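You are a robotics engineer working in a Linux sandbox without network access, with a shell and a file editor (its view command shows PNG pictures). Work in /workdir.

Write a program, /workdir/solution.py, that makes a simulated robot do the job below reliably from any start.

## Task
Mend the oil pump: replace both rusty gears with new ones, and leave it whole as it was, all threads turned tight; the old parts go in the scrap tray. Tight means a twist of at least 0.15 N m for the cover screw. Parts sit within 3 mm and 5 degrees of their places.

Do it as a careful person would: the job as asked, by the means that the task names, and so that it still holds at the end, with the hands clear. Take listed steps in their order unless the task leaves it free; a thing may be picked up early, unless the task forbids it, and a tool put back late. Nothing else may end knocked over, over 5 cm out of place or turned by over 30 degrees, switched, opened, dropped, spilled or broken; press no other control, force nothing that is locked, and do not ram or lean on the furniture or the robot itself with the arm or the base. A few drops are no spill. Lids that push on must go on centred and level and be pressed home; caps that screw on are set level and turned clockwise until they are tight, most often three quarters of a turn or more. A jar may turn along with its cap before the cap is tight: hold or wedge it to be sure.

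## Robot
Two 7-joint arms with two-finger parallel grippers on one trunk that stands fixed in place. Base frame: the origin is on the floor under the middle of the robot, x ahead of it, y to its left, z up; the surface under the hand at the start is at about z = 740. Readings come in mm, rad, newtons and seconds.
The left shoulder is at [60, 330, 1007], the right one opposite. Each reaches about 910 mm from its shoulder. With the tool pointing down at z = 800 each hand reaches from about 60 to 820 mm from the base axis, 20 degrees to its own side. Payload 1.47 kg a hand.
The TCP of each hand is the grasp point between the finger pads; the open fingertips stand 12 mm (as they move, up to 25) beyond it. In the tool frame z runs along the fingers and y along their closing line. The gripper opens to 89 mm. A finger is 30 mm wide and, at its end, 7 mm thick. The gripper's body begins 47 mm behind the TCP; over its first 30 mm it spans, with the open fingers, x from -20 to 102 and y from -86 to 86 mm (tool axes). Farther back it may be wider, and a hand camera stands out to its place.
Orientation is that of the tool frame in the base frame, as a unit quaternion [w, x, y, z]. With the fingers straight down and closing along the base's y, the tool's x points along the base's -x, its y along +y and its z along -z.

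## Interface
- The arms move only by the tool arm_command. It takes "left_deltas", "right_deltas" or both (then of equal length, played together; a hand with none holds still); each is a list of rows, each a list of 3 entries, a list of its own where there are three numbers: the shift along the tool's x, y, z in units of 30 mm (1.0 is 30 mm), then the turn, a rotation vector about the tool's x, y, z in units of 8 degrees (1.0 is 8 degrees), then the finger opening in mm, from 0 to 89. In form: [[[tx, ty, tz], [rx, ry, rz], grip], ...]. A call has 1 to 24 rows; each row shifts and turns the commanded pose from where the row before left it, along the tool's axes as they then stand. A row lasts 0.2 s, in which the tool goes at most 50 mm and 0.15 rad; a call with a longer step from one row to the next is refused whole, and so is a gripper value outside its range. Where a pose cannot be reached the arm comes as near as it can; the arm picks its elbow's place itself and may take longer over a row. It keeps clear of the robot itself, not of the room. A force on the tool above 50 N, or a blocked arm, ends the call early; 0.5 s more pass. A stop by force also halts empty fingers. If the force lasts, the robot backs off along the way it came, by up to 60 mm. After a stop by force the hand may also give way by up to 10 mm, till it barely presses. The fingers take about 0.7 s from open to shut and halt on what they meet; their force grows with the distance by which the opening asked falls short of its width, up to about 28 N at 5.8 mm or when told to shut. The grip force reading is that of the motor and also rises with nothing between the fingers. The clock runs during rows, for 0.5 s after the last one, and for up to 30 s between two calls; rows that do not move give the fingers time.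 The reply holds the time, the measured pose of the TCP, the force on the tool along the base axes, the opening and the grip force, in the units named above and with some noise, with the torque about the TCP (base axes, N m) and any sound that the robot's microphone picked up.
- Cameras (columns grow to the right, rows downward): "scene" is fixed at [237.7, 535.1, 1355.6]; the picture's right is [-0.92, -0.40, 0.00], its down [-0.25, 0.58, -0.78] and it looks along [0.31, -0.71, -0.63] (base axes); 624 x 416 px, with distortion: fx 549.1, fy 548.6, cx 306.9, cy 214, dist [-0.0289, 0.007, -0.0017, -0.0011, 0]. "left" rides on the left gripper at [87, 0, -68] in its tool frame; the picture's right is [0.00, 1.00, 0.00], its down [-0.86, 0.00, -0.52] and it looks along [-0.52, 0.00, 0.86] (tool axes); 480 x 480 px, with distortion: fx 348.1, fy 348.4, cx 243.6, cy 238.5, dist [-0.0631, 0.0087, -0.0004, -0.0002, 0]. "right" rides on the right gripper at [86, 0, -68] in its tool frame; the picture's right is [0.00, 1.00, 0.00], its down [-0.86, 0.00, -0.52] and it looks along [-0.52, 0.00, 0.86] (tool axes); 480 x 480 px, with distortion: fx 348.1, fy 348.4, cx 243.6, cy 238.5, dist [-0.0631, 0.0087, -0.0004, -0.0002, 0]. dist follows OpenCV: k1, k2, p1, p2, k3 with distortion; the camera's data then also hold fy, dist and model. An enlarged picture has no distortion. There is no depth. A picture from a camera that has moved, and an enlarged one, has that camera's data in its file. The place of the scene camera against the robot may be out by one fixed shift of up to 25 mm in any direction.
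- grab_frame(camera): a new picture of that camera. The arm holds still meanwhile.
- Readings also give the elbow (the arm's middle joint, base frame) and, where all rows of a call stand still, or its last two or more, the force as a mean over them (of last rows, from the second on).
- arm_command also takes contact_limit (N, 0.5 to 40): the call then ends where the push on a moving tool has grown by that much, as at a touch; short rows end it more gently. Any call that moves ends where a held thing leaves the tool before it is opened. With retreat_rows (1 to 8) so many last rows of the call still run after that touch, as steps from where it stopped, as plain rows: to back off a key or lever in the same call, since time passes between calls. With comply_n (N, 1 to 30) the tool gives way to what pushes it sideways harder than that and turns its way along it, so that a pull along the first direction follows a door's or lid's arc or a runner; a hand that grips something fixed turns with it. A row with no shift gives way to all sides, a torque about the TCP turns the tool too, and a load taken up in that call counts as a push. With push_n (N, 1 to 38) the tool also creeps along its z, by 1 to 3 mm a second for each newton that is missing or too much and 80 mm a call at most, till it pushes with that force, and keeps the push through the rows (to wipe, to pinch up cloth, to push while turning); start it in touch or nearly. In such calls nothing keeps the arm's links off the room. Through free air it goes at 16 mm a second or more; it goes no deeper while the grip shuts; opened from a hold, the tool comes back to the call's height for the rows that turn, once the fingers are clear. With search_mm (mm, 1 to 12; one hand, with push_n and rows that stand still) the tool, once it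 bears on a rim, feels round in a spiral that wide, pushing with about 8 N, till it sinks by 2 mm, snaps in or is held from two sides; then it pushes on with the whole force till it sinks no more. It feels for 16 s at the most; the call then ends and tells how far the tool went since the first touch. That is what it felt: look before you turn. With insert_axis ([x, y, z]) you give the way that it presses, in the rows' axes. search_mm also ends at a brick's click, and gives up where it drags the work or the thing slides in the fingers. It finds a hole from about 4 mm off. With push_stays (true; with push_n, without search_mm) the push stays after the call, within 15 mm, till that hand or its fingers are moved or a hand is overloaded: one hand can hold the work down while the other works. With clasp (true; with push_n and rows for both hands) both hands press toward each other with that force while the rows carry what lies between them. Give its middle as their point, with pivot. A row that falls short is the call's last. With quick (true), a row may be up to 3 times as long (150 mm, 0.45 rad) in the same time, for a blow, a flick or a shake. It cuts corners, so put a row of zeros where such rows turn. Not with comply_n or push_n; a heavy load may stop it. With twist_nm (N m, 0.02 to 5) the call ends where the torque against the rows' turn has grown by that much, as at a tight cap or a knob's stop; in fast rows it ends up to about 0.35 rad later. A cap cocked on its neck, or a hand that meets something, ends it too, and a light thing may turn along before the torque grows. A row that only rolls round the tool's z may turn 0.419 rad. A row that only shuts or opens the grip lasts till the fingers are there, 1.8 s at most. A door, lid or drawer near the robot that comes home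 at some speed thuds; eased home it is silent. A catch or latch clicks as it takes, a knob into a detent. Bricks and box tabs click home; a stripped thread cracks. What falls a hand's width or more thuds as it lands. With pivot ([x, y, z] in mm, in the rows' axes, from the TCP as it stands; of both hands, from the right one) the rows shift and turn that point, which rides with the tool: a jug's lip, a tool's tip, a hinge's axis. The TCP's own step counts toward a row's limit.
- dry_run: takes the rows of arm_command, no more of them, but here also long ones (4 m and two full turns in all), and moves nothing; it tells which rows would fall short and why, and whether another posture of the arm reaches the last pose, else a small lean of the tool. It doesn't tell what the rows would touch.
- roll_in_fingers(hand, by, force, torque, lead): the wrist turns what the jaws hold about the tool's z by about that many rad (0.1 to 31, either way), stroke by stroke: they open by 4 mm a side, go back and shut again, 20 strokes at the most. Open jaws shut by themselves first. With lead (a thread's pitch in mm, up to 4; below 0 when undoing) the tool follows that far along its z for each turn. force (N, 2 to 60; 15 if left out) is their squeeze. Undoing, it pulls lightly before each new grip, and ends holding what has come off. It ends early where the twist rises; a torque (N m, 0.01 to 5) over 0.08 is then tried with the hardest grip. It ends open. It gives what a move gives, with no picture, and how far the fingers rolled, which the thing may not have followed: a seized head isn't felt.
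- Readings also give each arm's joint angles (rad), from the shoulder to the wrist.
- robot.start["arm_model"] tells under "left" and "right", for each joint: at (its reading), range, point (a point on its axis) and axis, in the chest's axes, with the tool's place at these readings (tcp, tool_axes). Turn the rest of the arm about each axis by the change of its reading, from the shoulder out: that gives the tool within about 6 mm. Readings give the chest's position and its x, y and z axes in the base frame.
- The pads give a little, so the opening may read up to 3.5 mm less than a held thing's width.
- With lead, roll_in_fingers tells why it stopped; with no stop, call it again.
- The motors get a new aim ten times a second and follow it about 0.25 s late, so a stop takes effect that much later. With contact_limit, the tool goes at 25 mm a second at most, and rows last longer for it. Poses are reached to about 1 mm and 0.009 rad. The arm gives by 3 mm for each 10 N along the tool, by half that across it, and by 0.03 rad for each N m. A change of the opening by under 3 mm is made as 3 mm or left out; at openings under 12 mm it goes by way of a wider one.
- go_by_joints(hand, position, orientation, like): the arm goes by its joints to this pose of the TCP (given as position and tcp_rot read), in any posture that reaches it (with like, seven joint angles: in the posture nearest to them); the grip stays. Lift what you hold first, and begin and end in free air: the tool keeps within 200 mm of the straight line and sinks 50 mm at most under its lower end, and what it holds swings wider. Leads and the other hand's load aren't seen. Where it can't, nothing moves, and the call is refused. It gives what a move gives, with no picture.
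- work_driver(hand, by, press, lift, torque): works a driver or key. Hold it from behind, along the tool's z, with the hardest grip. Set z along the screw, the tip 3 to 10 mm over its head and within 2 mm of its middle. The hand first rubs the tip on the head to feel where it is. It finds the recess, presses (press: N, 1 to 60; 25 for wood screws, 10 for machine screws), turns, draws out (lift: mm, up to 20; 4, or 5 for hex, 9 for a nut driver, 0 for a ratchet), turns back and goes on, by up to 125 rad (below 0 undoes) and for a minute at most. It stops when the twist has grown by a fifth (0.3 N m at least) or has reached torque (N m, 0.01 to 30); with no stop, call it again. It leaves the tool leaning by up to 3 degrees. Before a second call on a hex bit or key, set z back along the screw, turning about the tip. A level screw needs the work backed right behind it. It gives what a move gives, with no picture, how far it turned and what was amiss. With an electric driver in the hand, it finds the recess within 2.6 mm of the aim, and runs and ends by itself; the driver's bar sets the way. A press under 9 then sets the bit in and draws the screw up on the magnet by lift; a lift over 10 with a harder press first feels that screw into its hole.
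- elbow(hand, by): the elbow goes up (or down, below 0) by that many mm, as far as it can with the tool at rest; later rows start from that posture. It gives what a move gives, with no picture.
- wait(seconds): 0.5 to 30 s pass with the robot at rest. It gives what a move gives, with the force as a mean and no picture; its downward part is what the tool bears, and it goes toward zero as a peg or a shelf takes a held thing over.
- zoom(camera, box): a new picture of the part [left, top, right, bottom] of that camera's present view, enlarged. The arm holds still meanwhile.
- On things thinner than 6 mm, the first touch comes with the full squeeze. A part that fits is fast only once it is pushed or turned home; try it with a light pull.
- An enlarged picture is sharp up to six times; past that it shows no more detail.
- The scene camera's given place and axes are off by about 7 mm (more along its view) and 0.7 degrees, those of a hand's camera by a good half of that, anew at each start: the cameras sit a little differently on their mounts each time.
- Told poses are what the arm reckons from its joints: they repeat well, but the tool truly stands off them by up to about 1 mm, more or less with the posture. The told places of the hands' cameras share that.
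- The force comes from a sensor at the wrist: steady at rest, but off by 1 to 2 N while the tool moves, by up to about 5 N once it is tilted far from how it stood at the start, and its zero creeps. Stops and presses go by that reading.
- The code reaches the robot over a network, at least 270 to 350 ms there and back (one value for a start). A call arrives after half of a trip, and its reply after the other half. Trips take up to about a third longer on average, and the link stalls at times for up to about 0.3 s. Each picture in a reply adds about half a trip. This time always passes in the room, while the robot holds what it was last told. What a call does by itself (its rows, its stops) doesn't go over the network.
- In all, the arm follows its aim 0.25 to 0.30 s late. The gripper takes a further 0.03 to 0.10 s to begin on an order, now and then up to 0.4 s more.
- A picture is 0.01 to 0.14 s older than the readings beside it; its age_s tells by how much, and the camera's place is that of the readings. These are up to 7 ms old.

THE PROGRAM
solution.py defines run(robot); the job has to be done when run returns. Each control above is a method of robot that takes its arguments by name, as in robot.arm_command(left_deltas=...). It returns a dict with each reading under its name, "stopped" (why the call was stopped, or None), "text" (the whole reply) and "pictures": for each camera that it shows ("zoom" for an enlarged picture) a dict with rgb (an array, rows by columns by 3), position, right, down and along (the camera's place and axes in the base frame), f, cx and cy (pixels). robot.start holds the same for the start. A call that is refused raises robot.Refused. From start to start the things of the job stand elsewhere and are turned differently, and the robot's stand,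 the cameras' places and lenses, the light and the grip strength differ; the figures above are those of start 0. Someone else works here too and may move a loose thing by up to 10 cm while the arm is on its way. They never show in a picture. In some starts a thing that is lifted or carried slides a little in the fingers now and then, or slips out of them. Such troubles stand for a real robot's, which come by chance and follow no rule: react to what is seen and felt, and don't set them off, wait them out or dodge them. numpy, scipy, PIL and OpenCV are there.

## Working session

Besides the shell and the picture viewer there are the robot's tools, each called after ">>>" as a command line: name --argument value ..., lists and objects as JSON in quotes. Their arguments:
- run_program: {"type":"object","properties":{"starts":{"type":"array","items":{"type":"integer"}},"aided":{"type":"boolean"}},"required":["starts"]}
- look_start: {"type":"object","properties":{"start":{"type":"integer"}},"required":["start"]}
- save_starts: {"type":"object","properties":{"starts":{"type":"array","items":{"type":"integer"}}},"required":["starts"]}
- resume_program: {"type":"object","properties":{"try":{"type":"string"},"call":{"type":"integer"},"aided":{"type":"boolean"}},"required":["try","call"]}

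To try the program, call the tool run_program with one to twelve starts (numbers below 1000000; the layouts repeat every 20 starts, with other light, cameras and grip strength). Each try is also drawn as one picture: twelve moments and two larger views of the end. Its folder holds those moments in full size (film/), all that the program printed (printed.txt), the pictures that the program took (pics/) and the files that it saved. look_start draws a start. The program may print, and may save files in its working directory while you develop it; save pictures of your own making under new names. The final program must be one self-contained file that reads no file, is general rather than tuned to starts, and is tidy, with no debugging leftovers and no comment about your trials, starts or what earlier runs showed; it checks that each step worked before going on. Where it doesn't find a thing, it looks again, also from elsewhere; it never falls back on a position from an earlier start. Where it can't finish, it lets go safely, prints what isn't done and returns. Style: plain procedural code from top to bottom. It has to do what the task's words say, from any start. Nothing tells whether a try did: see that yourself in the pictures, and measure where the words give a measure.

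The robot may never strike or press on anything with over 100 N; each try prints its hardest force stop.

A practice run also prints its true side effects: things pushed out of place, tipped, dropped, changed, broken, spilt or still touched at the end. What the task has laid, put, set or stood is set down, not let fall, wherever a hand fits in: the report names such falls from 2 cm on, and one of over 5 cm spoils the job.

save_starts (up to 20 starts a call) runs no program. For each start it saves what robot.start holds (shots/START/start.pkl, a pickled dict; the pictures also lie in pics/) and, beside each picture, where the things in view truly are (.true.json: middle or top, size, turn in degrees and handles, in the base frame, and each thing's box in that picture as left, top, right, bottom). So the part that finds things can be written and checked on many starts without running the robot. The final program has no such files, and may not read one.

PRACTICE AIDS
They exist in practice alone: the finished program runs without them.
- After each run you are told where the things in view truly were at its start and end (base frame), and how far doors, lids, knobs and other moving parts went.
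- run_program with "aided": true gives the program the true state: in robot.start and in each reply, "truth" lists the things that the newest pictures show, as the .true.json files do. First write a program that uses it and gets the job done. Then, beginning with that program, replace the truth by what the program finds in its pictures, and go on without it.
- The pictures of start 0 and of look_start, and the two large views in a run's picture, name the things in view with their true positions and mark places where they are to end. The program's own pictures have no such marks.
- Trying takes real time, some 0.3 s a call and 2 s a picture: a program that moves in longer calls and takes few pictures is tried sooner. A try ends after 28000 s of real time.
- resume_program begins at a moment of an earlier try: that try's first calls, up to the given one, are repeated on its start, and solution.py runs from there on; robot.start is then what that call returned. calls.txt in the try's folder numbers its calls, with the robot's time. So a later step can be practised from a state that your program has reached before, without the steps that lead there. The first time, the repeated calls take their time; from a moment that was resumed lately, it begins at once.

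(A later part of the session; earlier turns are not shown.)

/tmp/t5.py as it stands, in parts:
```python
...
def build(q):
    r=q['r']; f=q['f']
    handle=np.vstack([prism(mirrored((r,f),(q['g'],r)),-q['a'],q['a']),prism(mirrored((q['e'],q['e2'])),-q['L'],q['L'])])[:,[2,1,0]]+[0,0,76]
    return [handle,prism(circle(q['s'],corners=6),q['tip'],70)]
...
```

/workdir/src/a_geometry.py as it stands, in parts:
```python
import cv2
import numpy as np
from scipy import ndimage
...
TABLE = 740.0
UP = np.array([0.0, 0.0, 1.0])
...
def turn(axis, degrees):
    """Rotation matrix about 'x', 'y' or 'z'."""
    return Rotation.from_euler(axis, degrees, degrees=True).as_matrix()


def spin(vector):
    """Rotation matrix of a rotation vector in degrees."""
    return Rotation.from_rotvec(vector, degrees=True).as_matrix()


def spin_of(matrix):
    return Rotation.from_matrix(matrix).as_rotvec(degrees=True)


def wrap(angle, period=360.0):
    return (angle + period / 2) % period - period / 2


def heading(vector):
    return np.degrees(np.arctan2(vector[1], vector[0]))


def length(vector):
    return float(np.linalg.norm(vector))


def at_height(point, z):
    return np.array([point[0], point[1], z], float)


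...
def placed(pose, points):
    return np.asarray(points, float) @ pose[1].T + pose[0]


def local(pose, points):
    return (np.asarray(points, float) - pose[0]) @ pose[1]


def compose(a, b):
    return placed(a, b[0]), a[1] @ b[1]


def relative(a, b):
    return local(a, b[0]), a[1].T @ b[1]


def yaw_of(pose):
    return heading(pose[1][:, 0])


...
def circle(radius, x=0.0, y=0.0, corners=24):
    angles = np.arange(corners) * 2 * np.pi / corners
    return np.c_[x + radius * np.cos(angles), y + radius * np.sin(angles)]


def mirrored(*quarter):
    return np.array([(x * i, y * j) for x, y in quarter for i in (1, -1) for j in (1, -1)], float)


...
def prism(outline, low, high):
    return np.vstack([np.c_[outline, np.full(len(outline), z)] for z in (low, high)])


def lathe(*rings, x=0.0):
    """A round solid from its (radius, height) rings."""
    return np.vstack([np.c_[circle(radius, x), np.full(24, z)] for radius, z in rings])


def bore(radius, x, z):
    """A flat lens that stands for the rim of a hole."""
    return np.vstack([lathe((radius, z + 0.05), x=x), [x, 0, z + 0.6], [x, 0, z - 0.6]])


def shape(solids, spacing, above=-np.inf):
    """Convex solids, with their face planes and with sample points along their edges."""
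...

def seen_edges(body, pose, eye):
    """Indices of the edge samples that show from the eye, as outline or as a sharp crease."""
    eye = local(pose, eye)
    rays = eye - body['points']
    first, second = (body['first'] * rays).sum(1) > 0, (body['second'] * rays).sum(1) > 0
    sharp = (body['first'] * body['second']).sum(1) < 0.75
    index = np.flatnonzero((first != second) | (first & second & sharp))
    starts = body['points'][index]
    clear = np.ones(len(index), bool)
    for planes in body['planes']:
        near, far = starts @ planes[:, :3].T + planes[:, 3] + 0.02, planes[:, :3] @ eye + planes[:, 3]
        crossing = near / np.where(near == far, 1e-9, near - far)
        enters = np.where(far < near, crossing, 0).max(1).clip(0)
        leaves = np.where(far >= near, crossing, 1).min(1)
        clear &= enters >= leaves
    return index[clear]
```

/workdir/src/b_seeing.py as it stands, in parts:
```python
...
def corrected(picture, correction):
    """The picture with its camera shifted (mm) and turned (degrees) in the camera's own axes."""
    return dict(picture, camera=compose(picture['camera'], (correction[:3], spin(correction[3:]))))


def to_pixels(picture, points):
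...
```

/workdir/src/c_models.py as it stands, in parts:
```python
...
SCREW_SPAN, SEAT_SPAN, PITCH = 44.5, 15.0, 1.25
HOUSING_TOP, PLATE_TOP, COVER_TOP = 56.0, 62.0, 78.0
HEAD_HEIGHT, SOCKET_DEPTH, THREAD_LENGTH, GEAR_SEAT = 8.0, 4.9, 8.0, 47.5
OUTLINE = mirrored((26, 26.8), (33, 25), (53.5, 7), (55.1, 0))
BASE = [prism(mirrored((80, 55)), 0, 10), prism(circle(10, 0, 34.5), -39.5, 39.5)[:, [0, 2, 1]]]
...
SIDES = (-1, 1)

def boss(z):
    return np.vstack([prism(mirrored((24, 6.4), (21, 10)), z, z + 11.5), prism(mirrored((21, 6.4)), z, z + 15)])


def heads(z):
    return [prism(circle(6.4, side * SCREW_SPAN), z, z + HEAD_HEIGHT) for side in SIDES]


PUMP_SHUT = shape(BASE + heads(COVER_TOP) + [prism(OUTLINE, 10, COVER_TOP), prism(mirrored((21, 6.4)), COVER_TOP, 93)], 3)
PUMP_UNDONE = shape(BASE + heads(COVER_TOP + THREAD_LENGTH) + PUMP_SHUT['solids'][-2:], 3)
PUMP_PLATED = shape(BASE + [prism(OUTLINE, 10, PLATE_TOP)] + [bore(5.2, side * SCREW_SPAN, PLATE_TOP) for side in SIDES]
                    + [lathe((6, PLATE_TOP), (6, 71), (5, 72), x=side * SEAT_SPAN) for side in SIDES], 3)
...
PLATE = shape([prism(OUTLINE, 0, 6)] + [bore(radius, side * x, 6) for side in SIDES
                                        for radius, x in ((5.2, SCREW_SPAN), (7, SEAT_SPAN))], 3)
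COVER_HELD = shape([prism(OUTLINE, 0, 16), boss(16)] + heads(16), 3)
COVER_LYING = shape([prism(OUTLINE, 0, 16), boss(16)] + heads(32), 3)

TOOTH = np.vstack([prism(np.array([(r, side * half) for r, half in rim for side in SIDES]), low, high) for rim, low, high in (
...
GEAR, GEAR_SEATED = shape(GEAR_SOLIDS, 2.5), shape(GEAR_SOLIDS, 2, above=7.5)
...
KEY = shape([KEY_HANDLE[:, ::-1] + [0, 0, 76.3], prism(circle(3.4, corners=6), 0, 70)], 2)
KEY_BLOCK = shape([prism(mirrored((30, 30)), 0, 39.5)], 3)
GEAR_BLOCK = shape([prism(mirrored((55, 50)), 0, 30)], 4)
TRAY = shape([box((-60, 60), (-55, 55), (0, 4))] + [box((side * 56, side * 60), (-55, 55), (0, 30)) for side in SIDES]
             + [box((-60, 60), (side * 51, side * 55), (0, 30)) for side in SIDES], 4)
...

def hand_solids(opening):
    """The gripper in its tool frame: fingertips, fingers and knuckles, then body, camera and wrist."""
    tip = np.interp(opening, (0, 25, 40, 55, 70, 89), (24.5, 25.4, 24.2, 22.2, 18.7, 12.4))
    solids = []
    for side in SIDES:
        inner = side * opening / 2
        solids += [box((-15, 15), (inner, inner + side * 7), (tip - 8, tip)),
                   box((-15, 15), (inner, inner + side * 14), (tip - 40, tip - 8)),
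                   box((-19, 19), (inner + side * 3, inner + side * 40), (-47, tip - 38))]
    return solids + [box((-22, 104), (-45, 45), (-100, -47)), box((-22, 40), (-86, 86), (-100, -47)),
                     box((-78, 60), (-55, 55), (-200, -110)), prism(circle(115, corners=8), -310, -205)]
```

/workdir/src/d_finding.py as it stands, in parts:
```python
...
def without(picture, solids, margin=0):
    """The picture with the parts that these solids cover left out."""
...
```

View /workdir/v/a.png

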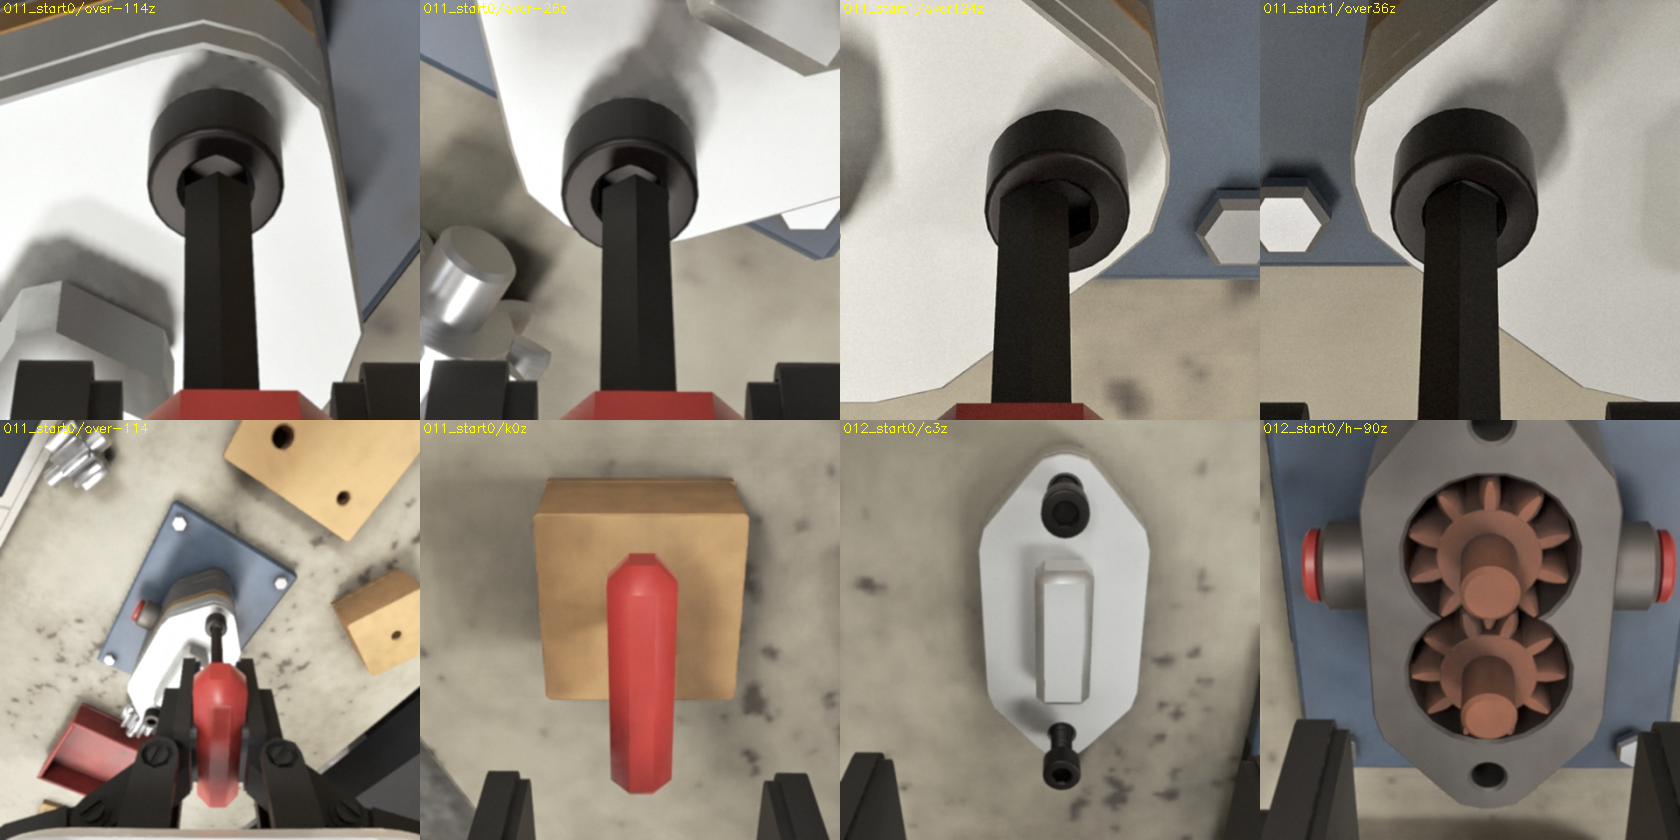

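```bash
cd /workdir
python3 - <<'EOF'
import re
p='/workdir/src/c_models.py'
s=open(p).read()
s=s.replace('''def boss(z):
    return np.vstack([prism(mirrored((24, 6.4), (21, 10)), z, z + 11.5), prism(mirrored((21, 6.4)), z, z + 15)])
''','''def boss(z):
    return np.vstack([prism(mirrored((23.6, 6.2), (21, 9.2)), z, z + 11.5), prism(mirrored((21, 6.4)), z, z + 15)])
''')
s=s.replace('''PUMP_SHUT = shape(BASE + heads(COVER_TOP) + [prism(OUTLINE, 10, COVER_TOP), prism(mirrored((21, 6.4)), COVER_TOP, 93)], 3)
PUMP_UNDONE = shape(BASE + heads(COVER_TOP + THREAD_LENGTH) + PUMP_SHUT['solids'][-2:], 3)
''','''PUMP_COVERED = shape(BASE + [prism(OUTLINE, 10, COVER_TOP), prism(mirrored((21, 6.4)), COVER_TOP, 93)], 3)
PUMP_SHUT = shape(PUMP_COVERED['solids'] + heads(COVER_TOP), 3)
''')
s=s.replace('''COVER_HELD = shape([prism(OUTLINE, 0, 16), boss(16)] + heads(16), 3)
COVER_LYING = shape([prism(OUTLINE, 0, 16), boss(16)] + heads(32), 3)
''','''COVER = shape([prism(OUTLINE, 0, 16), boss(16)], 3)
HEAD = shape([lathe((6.4, -HEAD_HEIGHT), (6.4, -0.6), (5.8, 0)), bore(3.7, 0, 0)], 1.5)
''')
s=s.replace('''def hand_solids(opening):
    """The gripper in its tool frame: fingertips, fingers and knuckles, then body, camera and wrist."""
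    tip = np.interp(opening, (0, 25, 40, 55, 70, 89), (24.5, 25.4, 24.2, 22.2, 18.7, 12.4))
    solids = []
''','''BODIES = {'cover': COVER, 'plate': PLATE, 'gear': GEAR, 'key': KEY, 'key block': KEY_BLOCK, 'tray': TRAY}
BULKS = {kind: shape(solids, 10) for kind, solids in {
    'pump': BASE + [prism(OUTLINE, 10, HOUSING_TOP)],
    'cover': COVER['solids'] + [prism(circle(6.5, side * SCREW_SPAN, corners=8), -16, 40) for side in SIDES],
    'plate': PLATE['solids'][:1],
    'gear': [prism(circle(18.3, corners=12), -13.5, 8.5), prism(circle(6.2, corners=8), -24.5, 24.5)],
    'key': KEY['solids'], 'key block': KEY_BLOCK['solids'], 'gear block': GEAR_BLOCK['solids'], 'tray': TRAY['solids'],
    'leaflet': [np.array([(x, y, z) for x, z in ((-35, 0), (118, 266), (162, 0)) for y in (-87, 337)], float)]}.items()}


def fingertip(opening):
    """How far the fingers reach beyond the TCP."""
    return np.interp(opening, (0, 25, 40, 55, 70, 89), (24.8, 25.4, 24.2, 22.2, 18.7, 12.4))


def hand_solids(opening):
    """The gripper in its tool frame: fingertips, fingers and knuckles, then body, camera and wrist."""
    tip = fingertip(opening)
    solids = []
''')
s+='''

@functools.cache
def hand_bulk(opening):
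    return shape(hand_solids(opening), 12)
'''
open(p,'w').write(s)
p='/workdir/src/a_geometry.py'
s=open(p).read()
s=s.replace('import cv2\n','import functools\n\nimport cv2\n')
s=s.replace('''def yaw_of(pose):''','''def inverse(pose):
    return -pose[0] @ pose[1], pose[1].T


def raised(pose, height):
    return pose[0] + UP * height, pose[1]


def tilt_of(pose):
    return np.degrees(np.arccos(np.clip(pose[1][2, 2], -1, 1)))


def yaw_of(pose):''')
s=s.replace('''def seen_edges(''','''def corners_of(body, pose):
    return placed(pose, np.vstack(body['solids']))


def distances(body, pose, points):
    """From each point to the body; too small rather than too large, and below zero inside."""
    points = local(pose, points)
    return np.min([(points @ planes[:, :3].T + planes[:, 3]).max(1) for planes in body['planes']], axis=0)


def gap(one, other):
    """The distance between two pairs of body and pose."""
    return min(distances(*a, placed(b[1], b[0]['points'])).min() for a, b in ((one, other), (other, one)))


def seen_edges(''')
open(p,'w').write(s)
EOF
python3 --version
cat > src/e_motion.py <<'EOF'


# ---------------------------------------------------------------- the robot

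SHOULDERS = {'left': np.array([60.0, 330.0, 1007.0]), 'right': np.array([60.0, -330.0, 1007.0])}
OUTWARD = {'left': 1, 'right': -1}
HANDS = tuple(SHOULDERS)
DOWN = np.diag([-1.0, 1.0, -1.0])

state = {}    # the robot, its latest reply, the hand in use and what that hand holds
things = {}   # name: pose, for all that is known and not in the hand
fitted = {}   # name: pose in the pump's frame, for the parts that sit in the pump


class Mishap(Exception):
    """A step did not come out as it should; the message says what was seen or felt."""


def kind_of(name):
    return 'gear' if name.startswith(('old gear', 'new gear')) else name


def call(control, **arguments):
    reply = getattr(state['robot'], control)(**arguments)
    if 'time_s' in reply:
        state.update(reply=reply, at_rest=control == 'wait')
    return reply


def reading(name, hand=None):
    return np.array(state['reply'][f"{hand or state['hand']}_{name}"], float)


def tool(hand=None):
    return reading('position', hand), Rotation.from_quat(np.roll(reading('tcp_rot', hand), -1)).as_matrix()


def come_to_rest():
    if not state['at_rest']:
        call('wait', seconds=0.5)


def hand_pose(position, yaw, pitch=0):
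    """A tool that points down; a pitch above zero lifts the side with the camera."""
    return np.array(position, float), turn('z', yaw) @ turn('y', pitch) @ DOWN


def rolled_pose(hand, position, roll):
    """The same with the yaw counted from the arm's own direction."""
    return hand_pose(position, heading(position - SHOULDERS[hand]) + roll)


def arm_state(hand, pose):
    """The reach that the arm has to spare at this pose, and the wrist's roll, which cannot pass 0 or 360."""
    x, y, z = local(pose, SHOULDERS[hand]) + [0, 0, 247]
    return 638 - np.hypot(np.hypot(x, y) - 76, z), heading([x, y]) % 360


def within_reach(hand, pose, spare=4):
    """The pose, drawn level toward the shoulder as far as needed."""
    inward = at_height(SHOULDERS[hand] - pose[0], 0)
    for _ in range(6):
        pose = pose[0] + max(0, spare - arm_state(hand, pose)[0]) * inward / length(inward), pose[1]
    return pose


def reaching(point, hands=HANDS):
    """The hands that can work straight down on this point."""
    return [hand for hand in hands if arm_state(hand, hand_pose(at_height(point, TABLE + 150), 0))[0] > 4]


def stance(pose, roll):
    """Six numbers that a move can blend: the position, the yaw as the wrist counts it, and the lean."""
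    quaternion = Rotation.from_matrix(pose[1] @ DOWN).as_quat()
    yaw = 2 * heading([quaternion[3], quaternion[2]])
    about = heading(pose[0] - SHOULDERS[state['hand']]) + roll
    return np.r_[pose[0], about + wrap(yaw - about), spin_of(turn('z', -yaw) @ pose[1] @ DOWN)[:2]]


def stances(goal):
    """The stance of the hand in use, now and at the goal."""
    roll = 180 + OUTWARD[state['hand']] * np.degrees(reading('joint angles')[6])
    return stance(tool(), roll), stance(goal, arm_state(state['hand'], goal)[1])


def line(start, end, step=40):
    """The poses of the rows from one stance to another."""
    change = end - start
    count = max(1, int(np.ceil(max(length(change[:3]) / step, (abs(change[3]) + length(change[4:])) / 8.2))))
    blends = [start + change * (i + 1) / count for i in range(count)]
    return [(blend[:3], turn('z', blend[3]) @ spin([*blend[4:], 0]) @ DOWN) for blend in blends]


def row(shift=(0, 0, 0), rotation=(0, 0, 0), opening=None):
    return [[float(mm) / 30 for mm in shift], [float(degrees) / 8 for degrees in rotation],
            float(state['opening'] if opening is None else opening)]


def rows_through(poses):
    steps = [relative(a, b) for a, b in zip([tool()] + poses, poses)]
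    return [row(shift, spin_of(rotation)) for shift, rotation in steps]


def play(rows, **limits):
    """Runs rows on the hand in use; gives the reason if they were stopped."""
    for first in range(0, len(rows), 24):
        stopped = call('arm_command', **{state['hand'] + '_deltas': rows[first:first + 24]}, **limits)['stopped']
        if state['held'] and (reading('width') < state['width'] - 6 or 'left the tool' in (stopped or '')):
            name, state['held'] = state['held'], None
            things[name] = compose(tool(), state['hold'])
            state['astray'].add(name)
            raise Mishap(f'the {name} has left the fingers')
        if stopped:
            return stopped
    return None


def move(goal, step=40, **limits):
    """Goes straight to the goal; gives the reason if it was stopped."""
    start, end = stances(goal)
    end[3] = start[3] + wrap(end[3] - start[3])
    return play(rows_through(line(start, end, step)), **limits)


def set_opening(opening):
    state['opening'] = opening
    play([row()])


def moving_bulks(pose, opening):
    bulks = [(hand_bulk(int(opening)), pose)]
    return bulks + [(BULKS[kind_of(state['held'])], compose(pose, state['hold']))] if state['held'] else bulks


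def room(bulks, ignore=()):
    """The least distance from these bodies to the known things."""
    return min([gap(bulk, (BULKS[kind_of(name)], pose)) for bulk in bulks for name, pose in things.items()
                if name not in ignore], default=np.inf)


def lowest(bulks):
    return min(corners_of(*bulk)[:, 2].min() for bulk in bulks)


def travel(goal, opening=None):
    """Goes up, over and down to the goal at the lowest clear height; empty fingers take the opening on the way."""
    hand = state['hand']
    start, end = stances(goal)
    widths = [state['width']] if state['held'] else {state['opening'], opening or state['opening']}
    for height in np.arange(min(start[2], end[2]), 1120, 12):
        corners = [start] + [np.r_[ends[:2], max(ends[2], height), ends[3:]] for ends in (start, end)] + [end]
        rise, over, fall = ([within_reach(hand, pose, 2) for pose in line(a, b)] for a, b in zip(corners, corners[1:]))
        sweep = (moving_bulks(pose, width) for pose in line(corners[1], corners[2], 25) + rise[-1:] for width in widths)
        if all(lowest(bulks) > TABLE + 12 and room(bulks) > 16 for bulks in sweep):
            break
    rise = rise + rise[-1:] if corners[1][2] > start[2] + 1 else []
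    fall = over[-1:] + fall if corners[2][2] > end[2] + 1 else []
    rows = rows_through(rise + over + fall)
    if opening is not None:
        state['opening'] = opening
        rows[len(rise):] = [[shift, rotation, float(opening)] for shift, rotation, _ in rows[len(rise):]]
    stopped = play(rows)
    shift, rotation = relative(tool(), goal)
    if stopped or length(shift) > 8 or length(spin_of(rotation)) > 4:
        state['failed'].append(goal)
        raise Mishap(f'the {hand} hand did not get to its goal ({stopped or "it fell short"})')


def park():
    outward = OUTWARD[state['hand']]
    travel(hand_pose([280, 400 * outward, 1080], 50 * outward), 60)


def use(hand):
    """One hand works at a time while the other waits aside."""
    if hand != state['hand']:
        park()
        state.update(hand=hand, opening=60)


def ease(hand, pose, opening, ignore=()):
    """How comfortable this pose is for the hand, by room, reach and turning; None where it will not do."""
    spare, roll = arm_state(hand, pose)
    spare = min(spare, arm_state(hand, raised(pose, 55))[0])
    bulks = moving_bulks(pose, opening)
    if spare < 3 or not 20 < roll < 340 or lowest(bulks[:1]) < TABLE:
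        return None
    if any(length(pose[0][:2] - failed[0][:2]) < 15 and length(spin_of(pose[1].T @ failed[1])) < 12 for failed in state['failed']):
        return None
    free = room(bulks, ignore)
    if free < 2:
        return None
    effort = abs(roll - arm_state(hand, tool(hand))[1]) / 90 + (180 - tilt_of(pose)) / 8 + 3 * (hand != state['hand'])
    return min(free, 18) + min(spare, 30) / 5 - effort


def easiest(hands, poses, opening, ignore=()):
    """The best pair of hand and pose, or None."""
    scored = [(ease(hand, pose, opening, ignore), hand, pose) for hand in hands for pose in poses]
    best = max((entry for entry in scored if entry[0] is not None), key=lambda entry: entry[0], default=None)
    return best and best[1:]


# ---------------------------------------------------------------- looking

def axes_of(data):
    return Rotation.from_matrix(np.array([data['right'], data['down'], data['along']], float).T).as_matrix()


def lens_of(data):
    return dict(focal=np.array([data['f'], data.get('fy', data['f'])]), centre=np.array([data['cx'], data['cy']]),
                dist=data.get('dist', np.zeros(5)))


def picture_from(hand, data):
    """A hand camera's picture with its corrected place, and with the fingers left out."""
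    mount = state['mounts'][hand]
    pose = reading('position', hand), axes_of(data) @ mount[1].T
    image = data['rgb'].astype(np.float32) / 160
    picture = dict(lens_of(data), image=image, tool=pose, camera=compose(pose, mount),
                   open=np.pad(np.ones(image.shape[:2], np.float32)[2:-2, 2:-2], 2))
    fingers = [placed(pose, solid) for solid in hand_solids(reading('width', hand))[:6]]
    return without(corrected(picture, state['corrections'][hand]), fingers, 2)


def look(points=None):
    """A picture by the hand in use, enlarged round the points if there are any."""
    hand = state['hand']
    come_to_rest()
    if points is None:
        return picture_from(hand, call('grab_frame', camera=hand)['pictures'][hand])
    wide = state['robot'].start['pictures'][hand]
    view = corrected(dict(lens_of(wide), camera=compose(tool(), state['mounts'][hand])), state['corrections'][hand])
    pixels, frame = to_pixels(view, points), len(wide['rgb'])
    half = int(np.clip(np.ptp(pixels, axis=0).max() / 2 + 8, frame / 12, frame / 2))
    x, y = (int(np.clip(middle, half, frame - half)) for middle in (pixels.min(0) + pixels.max(0)) / 2)
    return picture_from(hand, call('zoom', camera=hand, box=[x - half, y - half, x + half, y + half])['pictures']['zoom'])


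def around(point, radius):
    return point + radius * np.vstack([np.eye(3), -np.eye(3)])


def apart_from(picture, names, margin=3):
    """The picture with these things left out."""
    return without(picture, [placed(things[name], solid) for name in names for solid in BULKS[kind_of(name)]['solids']], margin)
EOF
```

```text
Python 3.13.15
```

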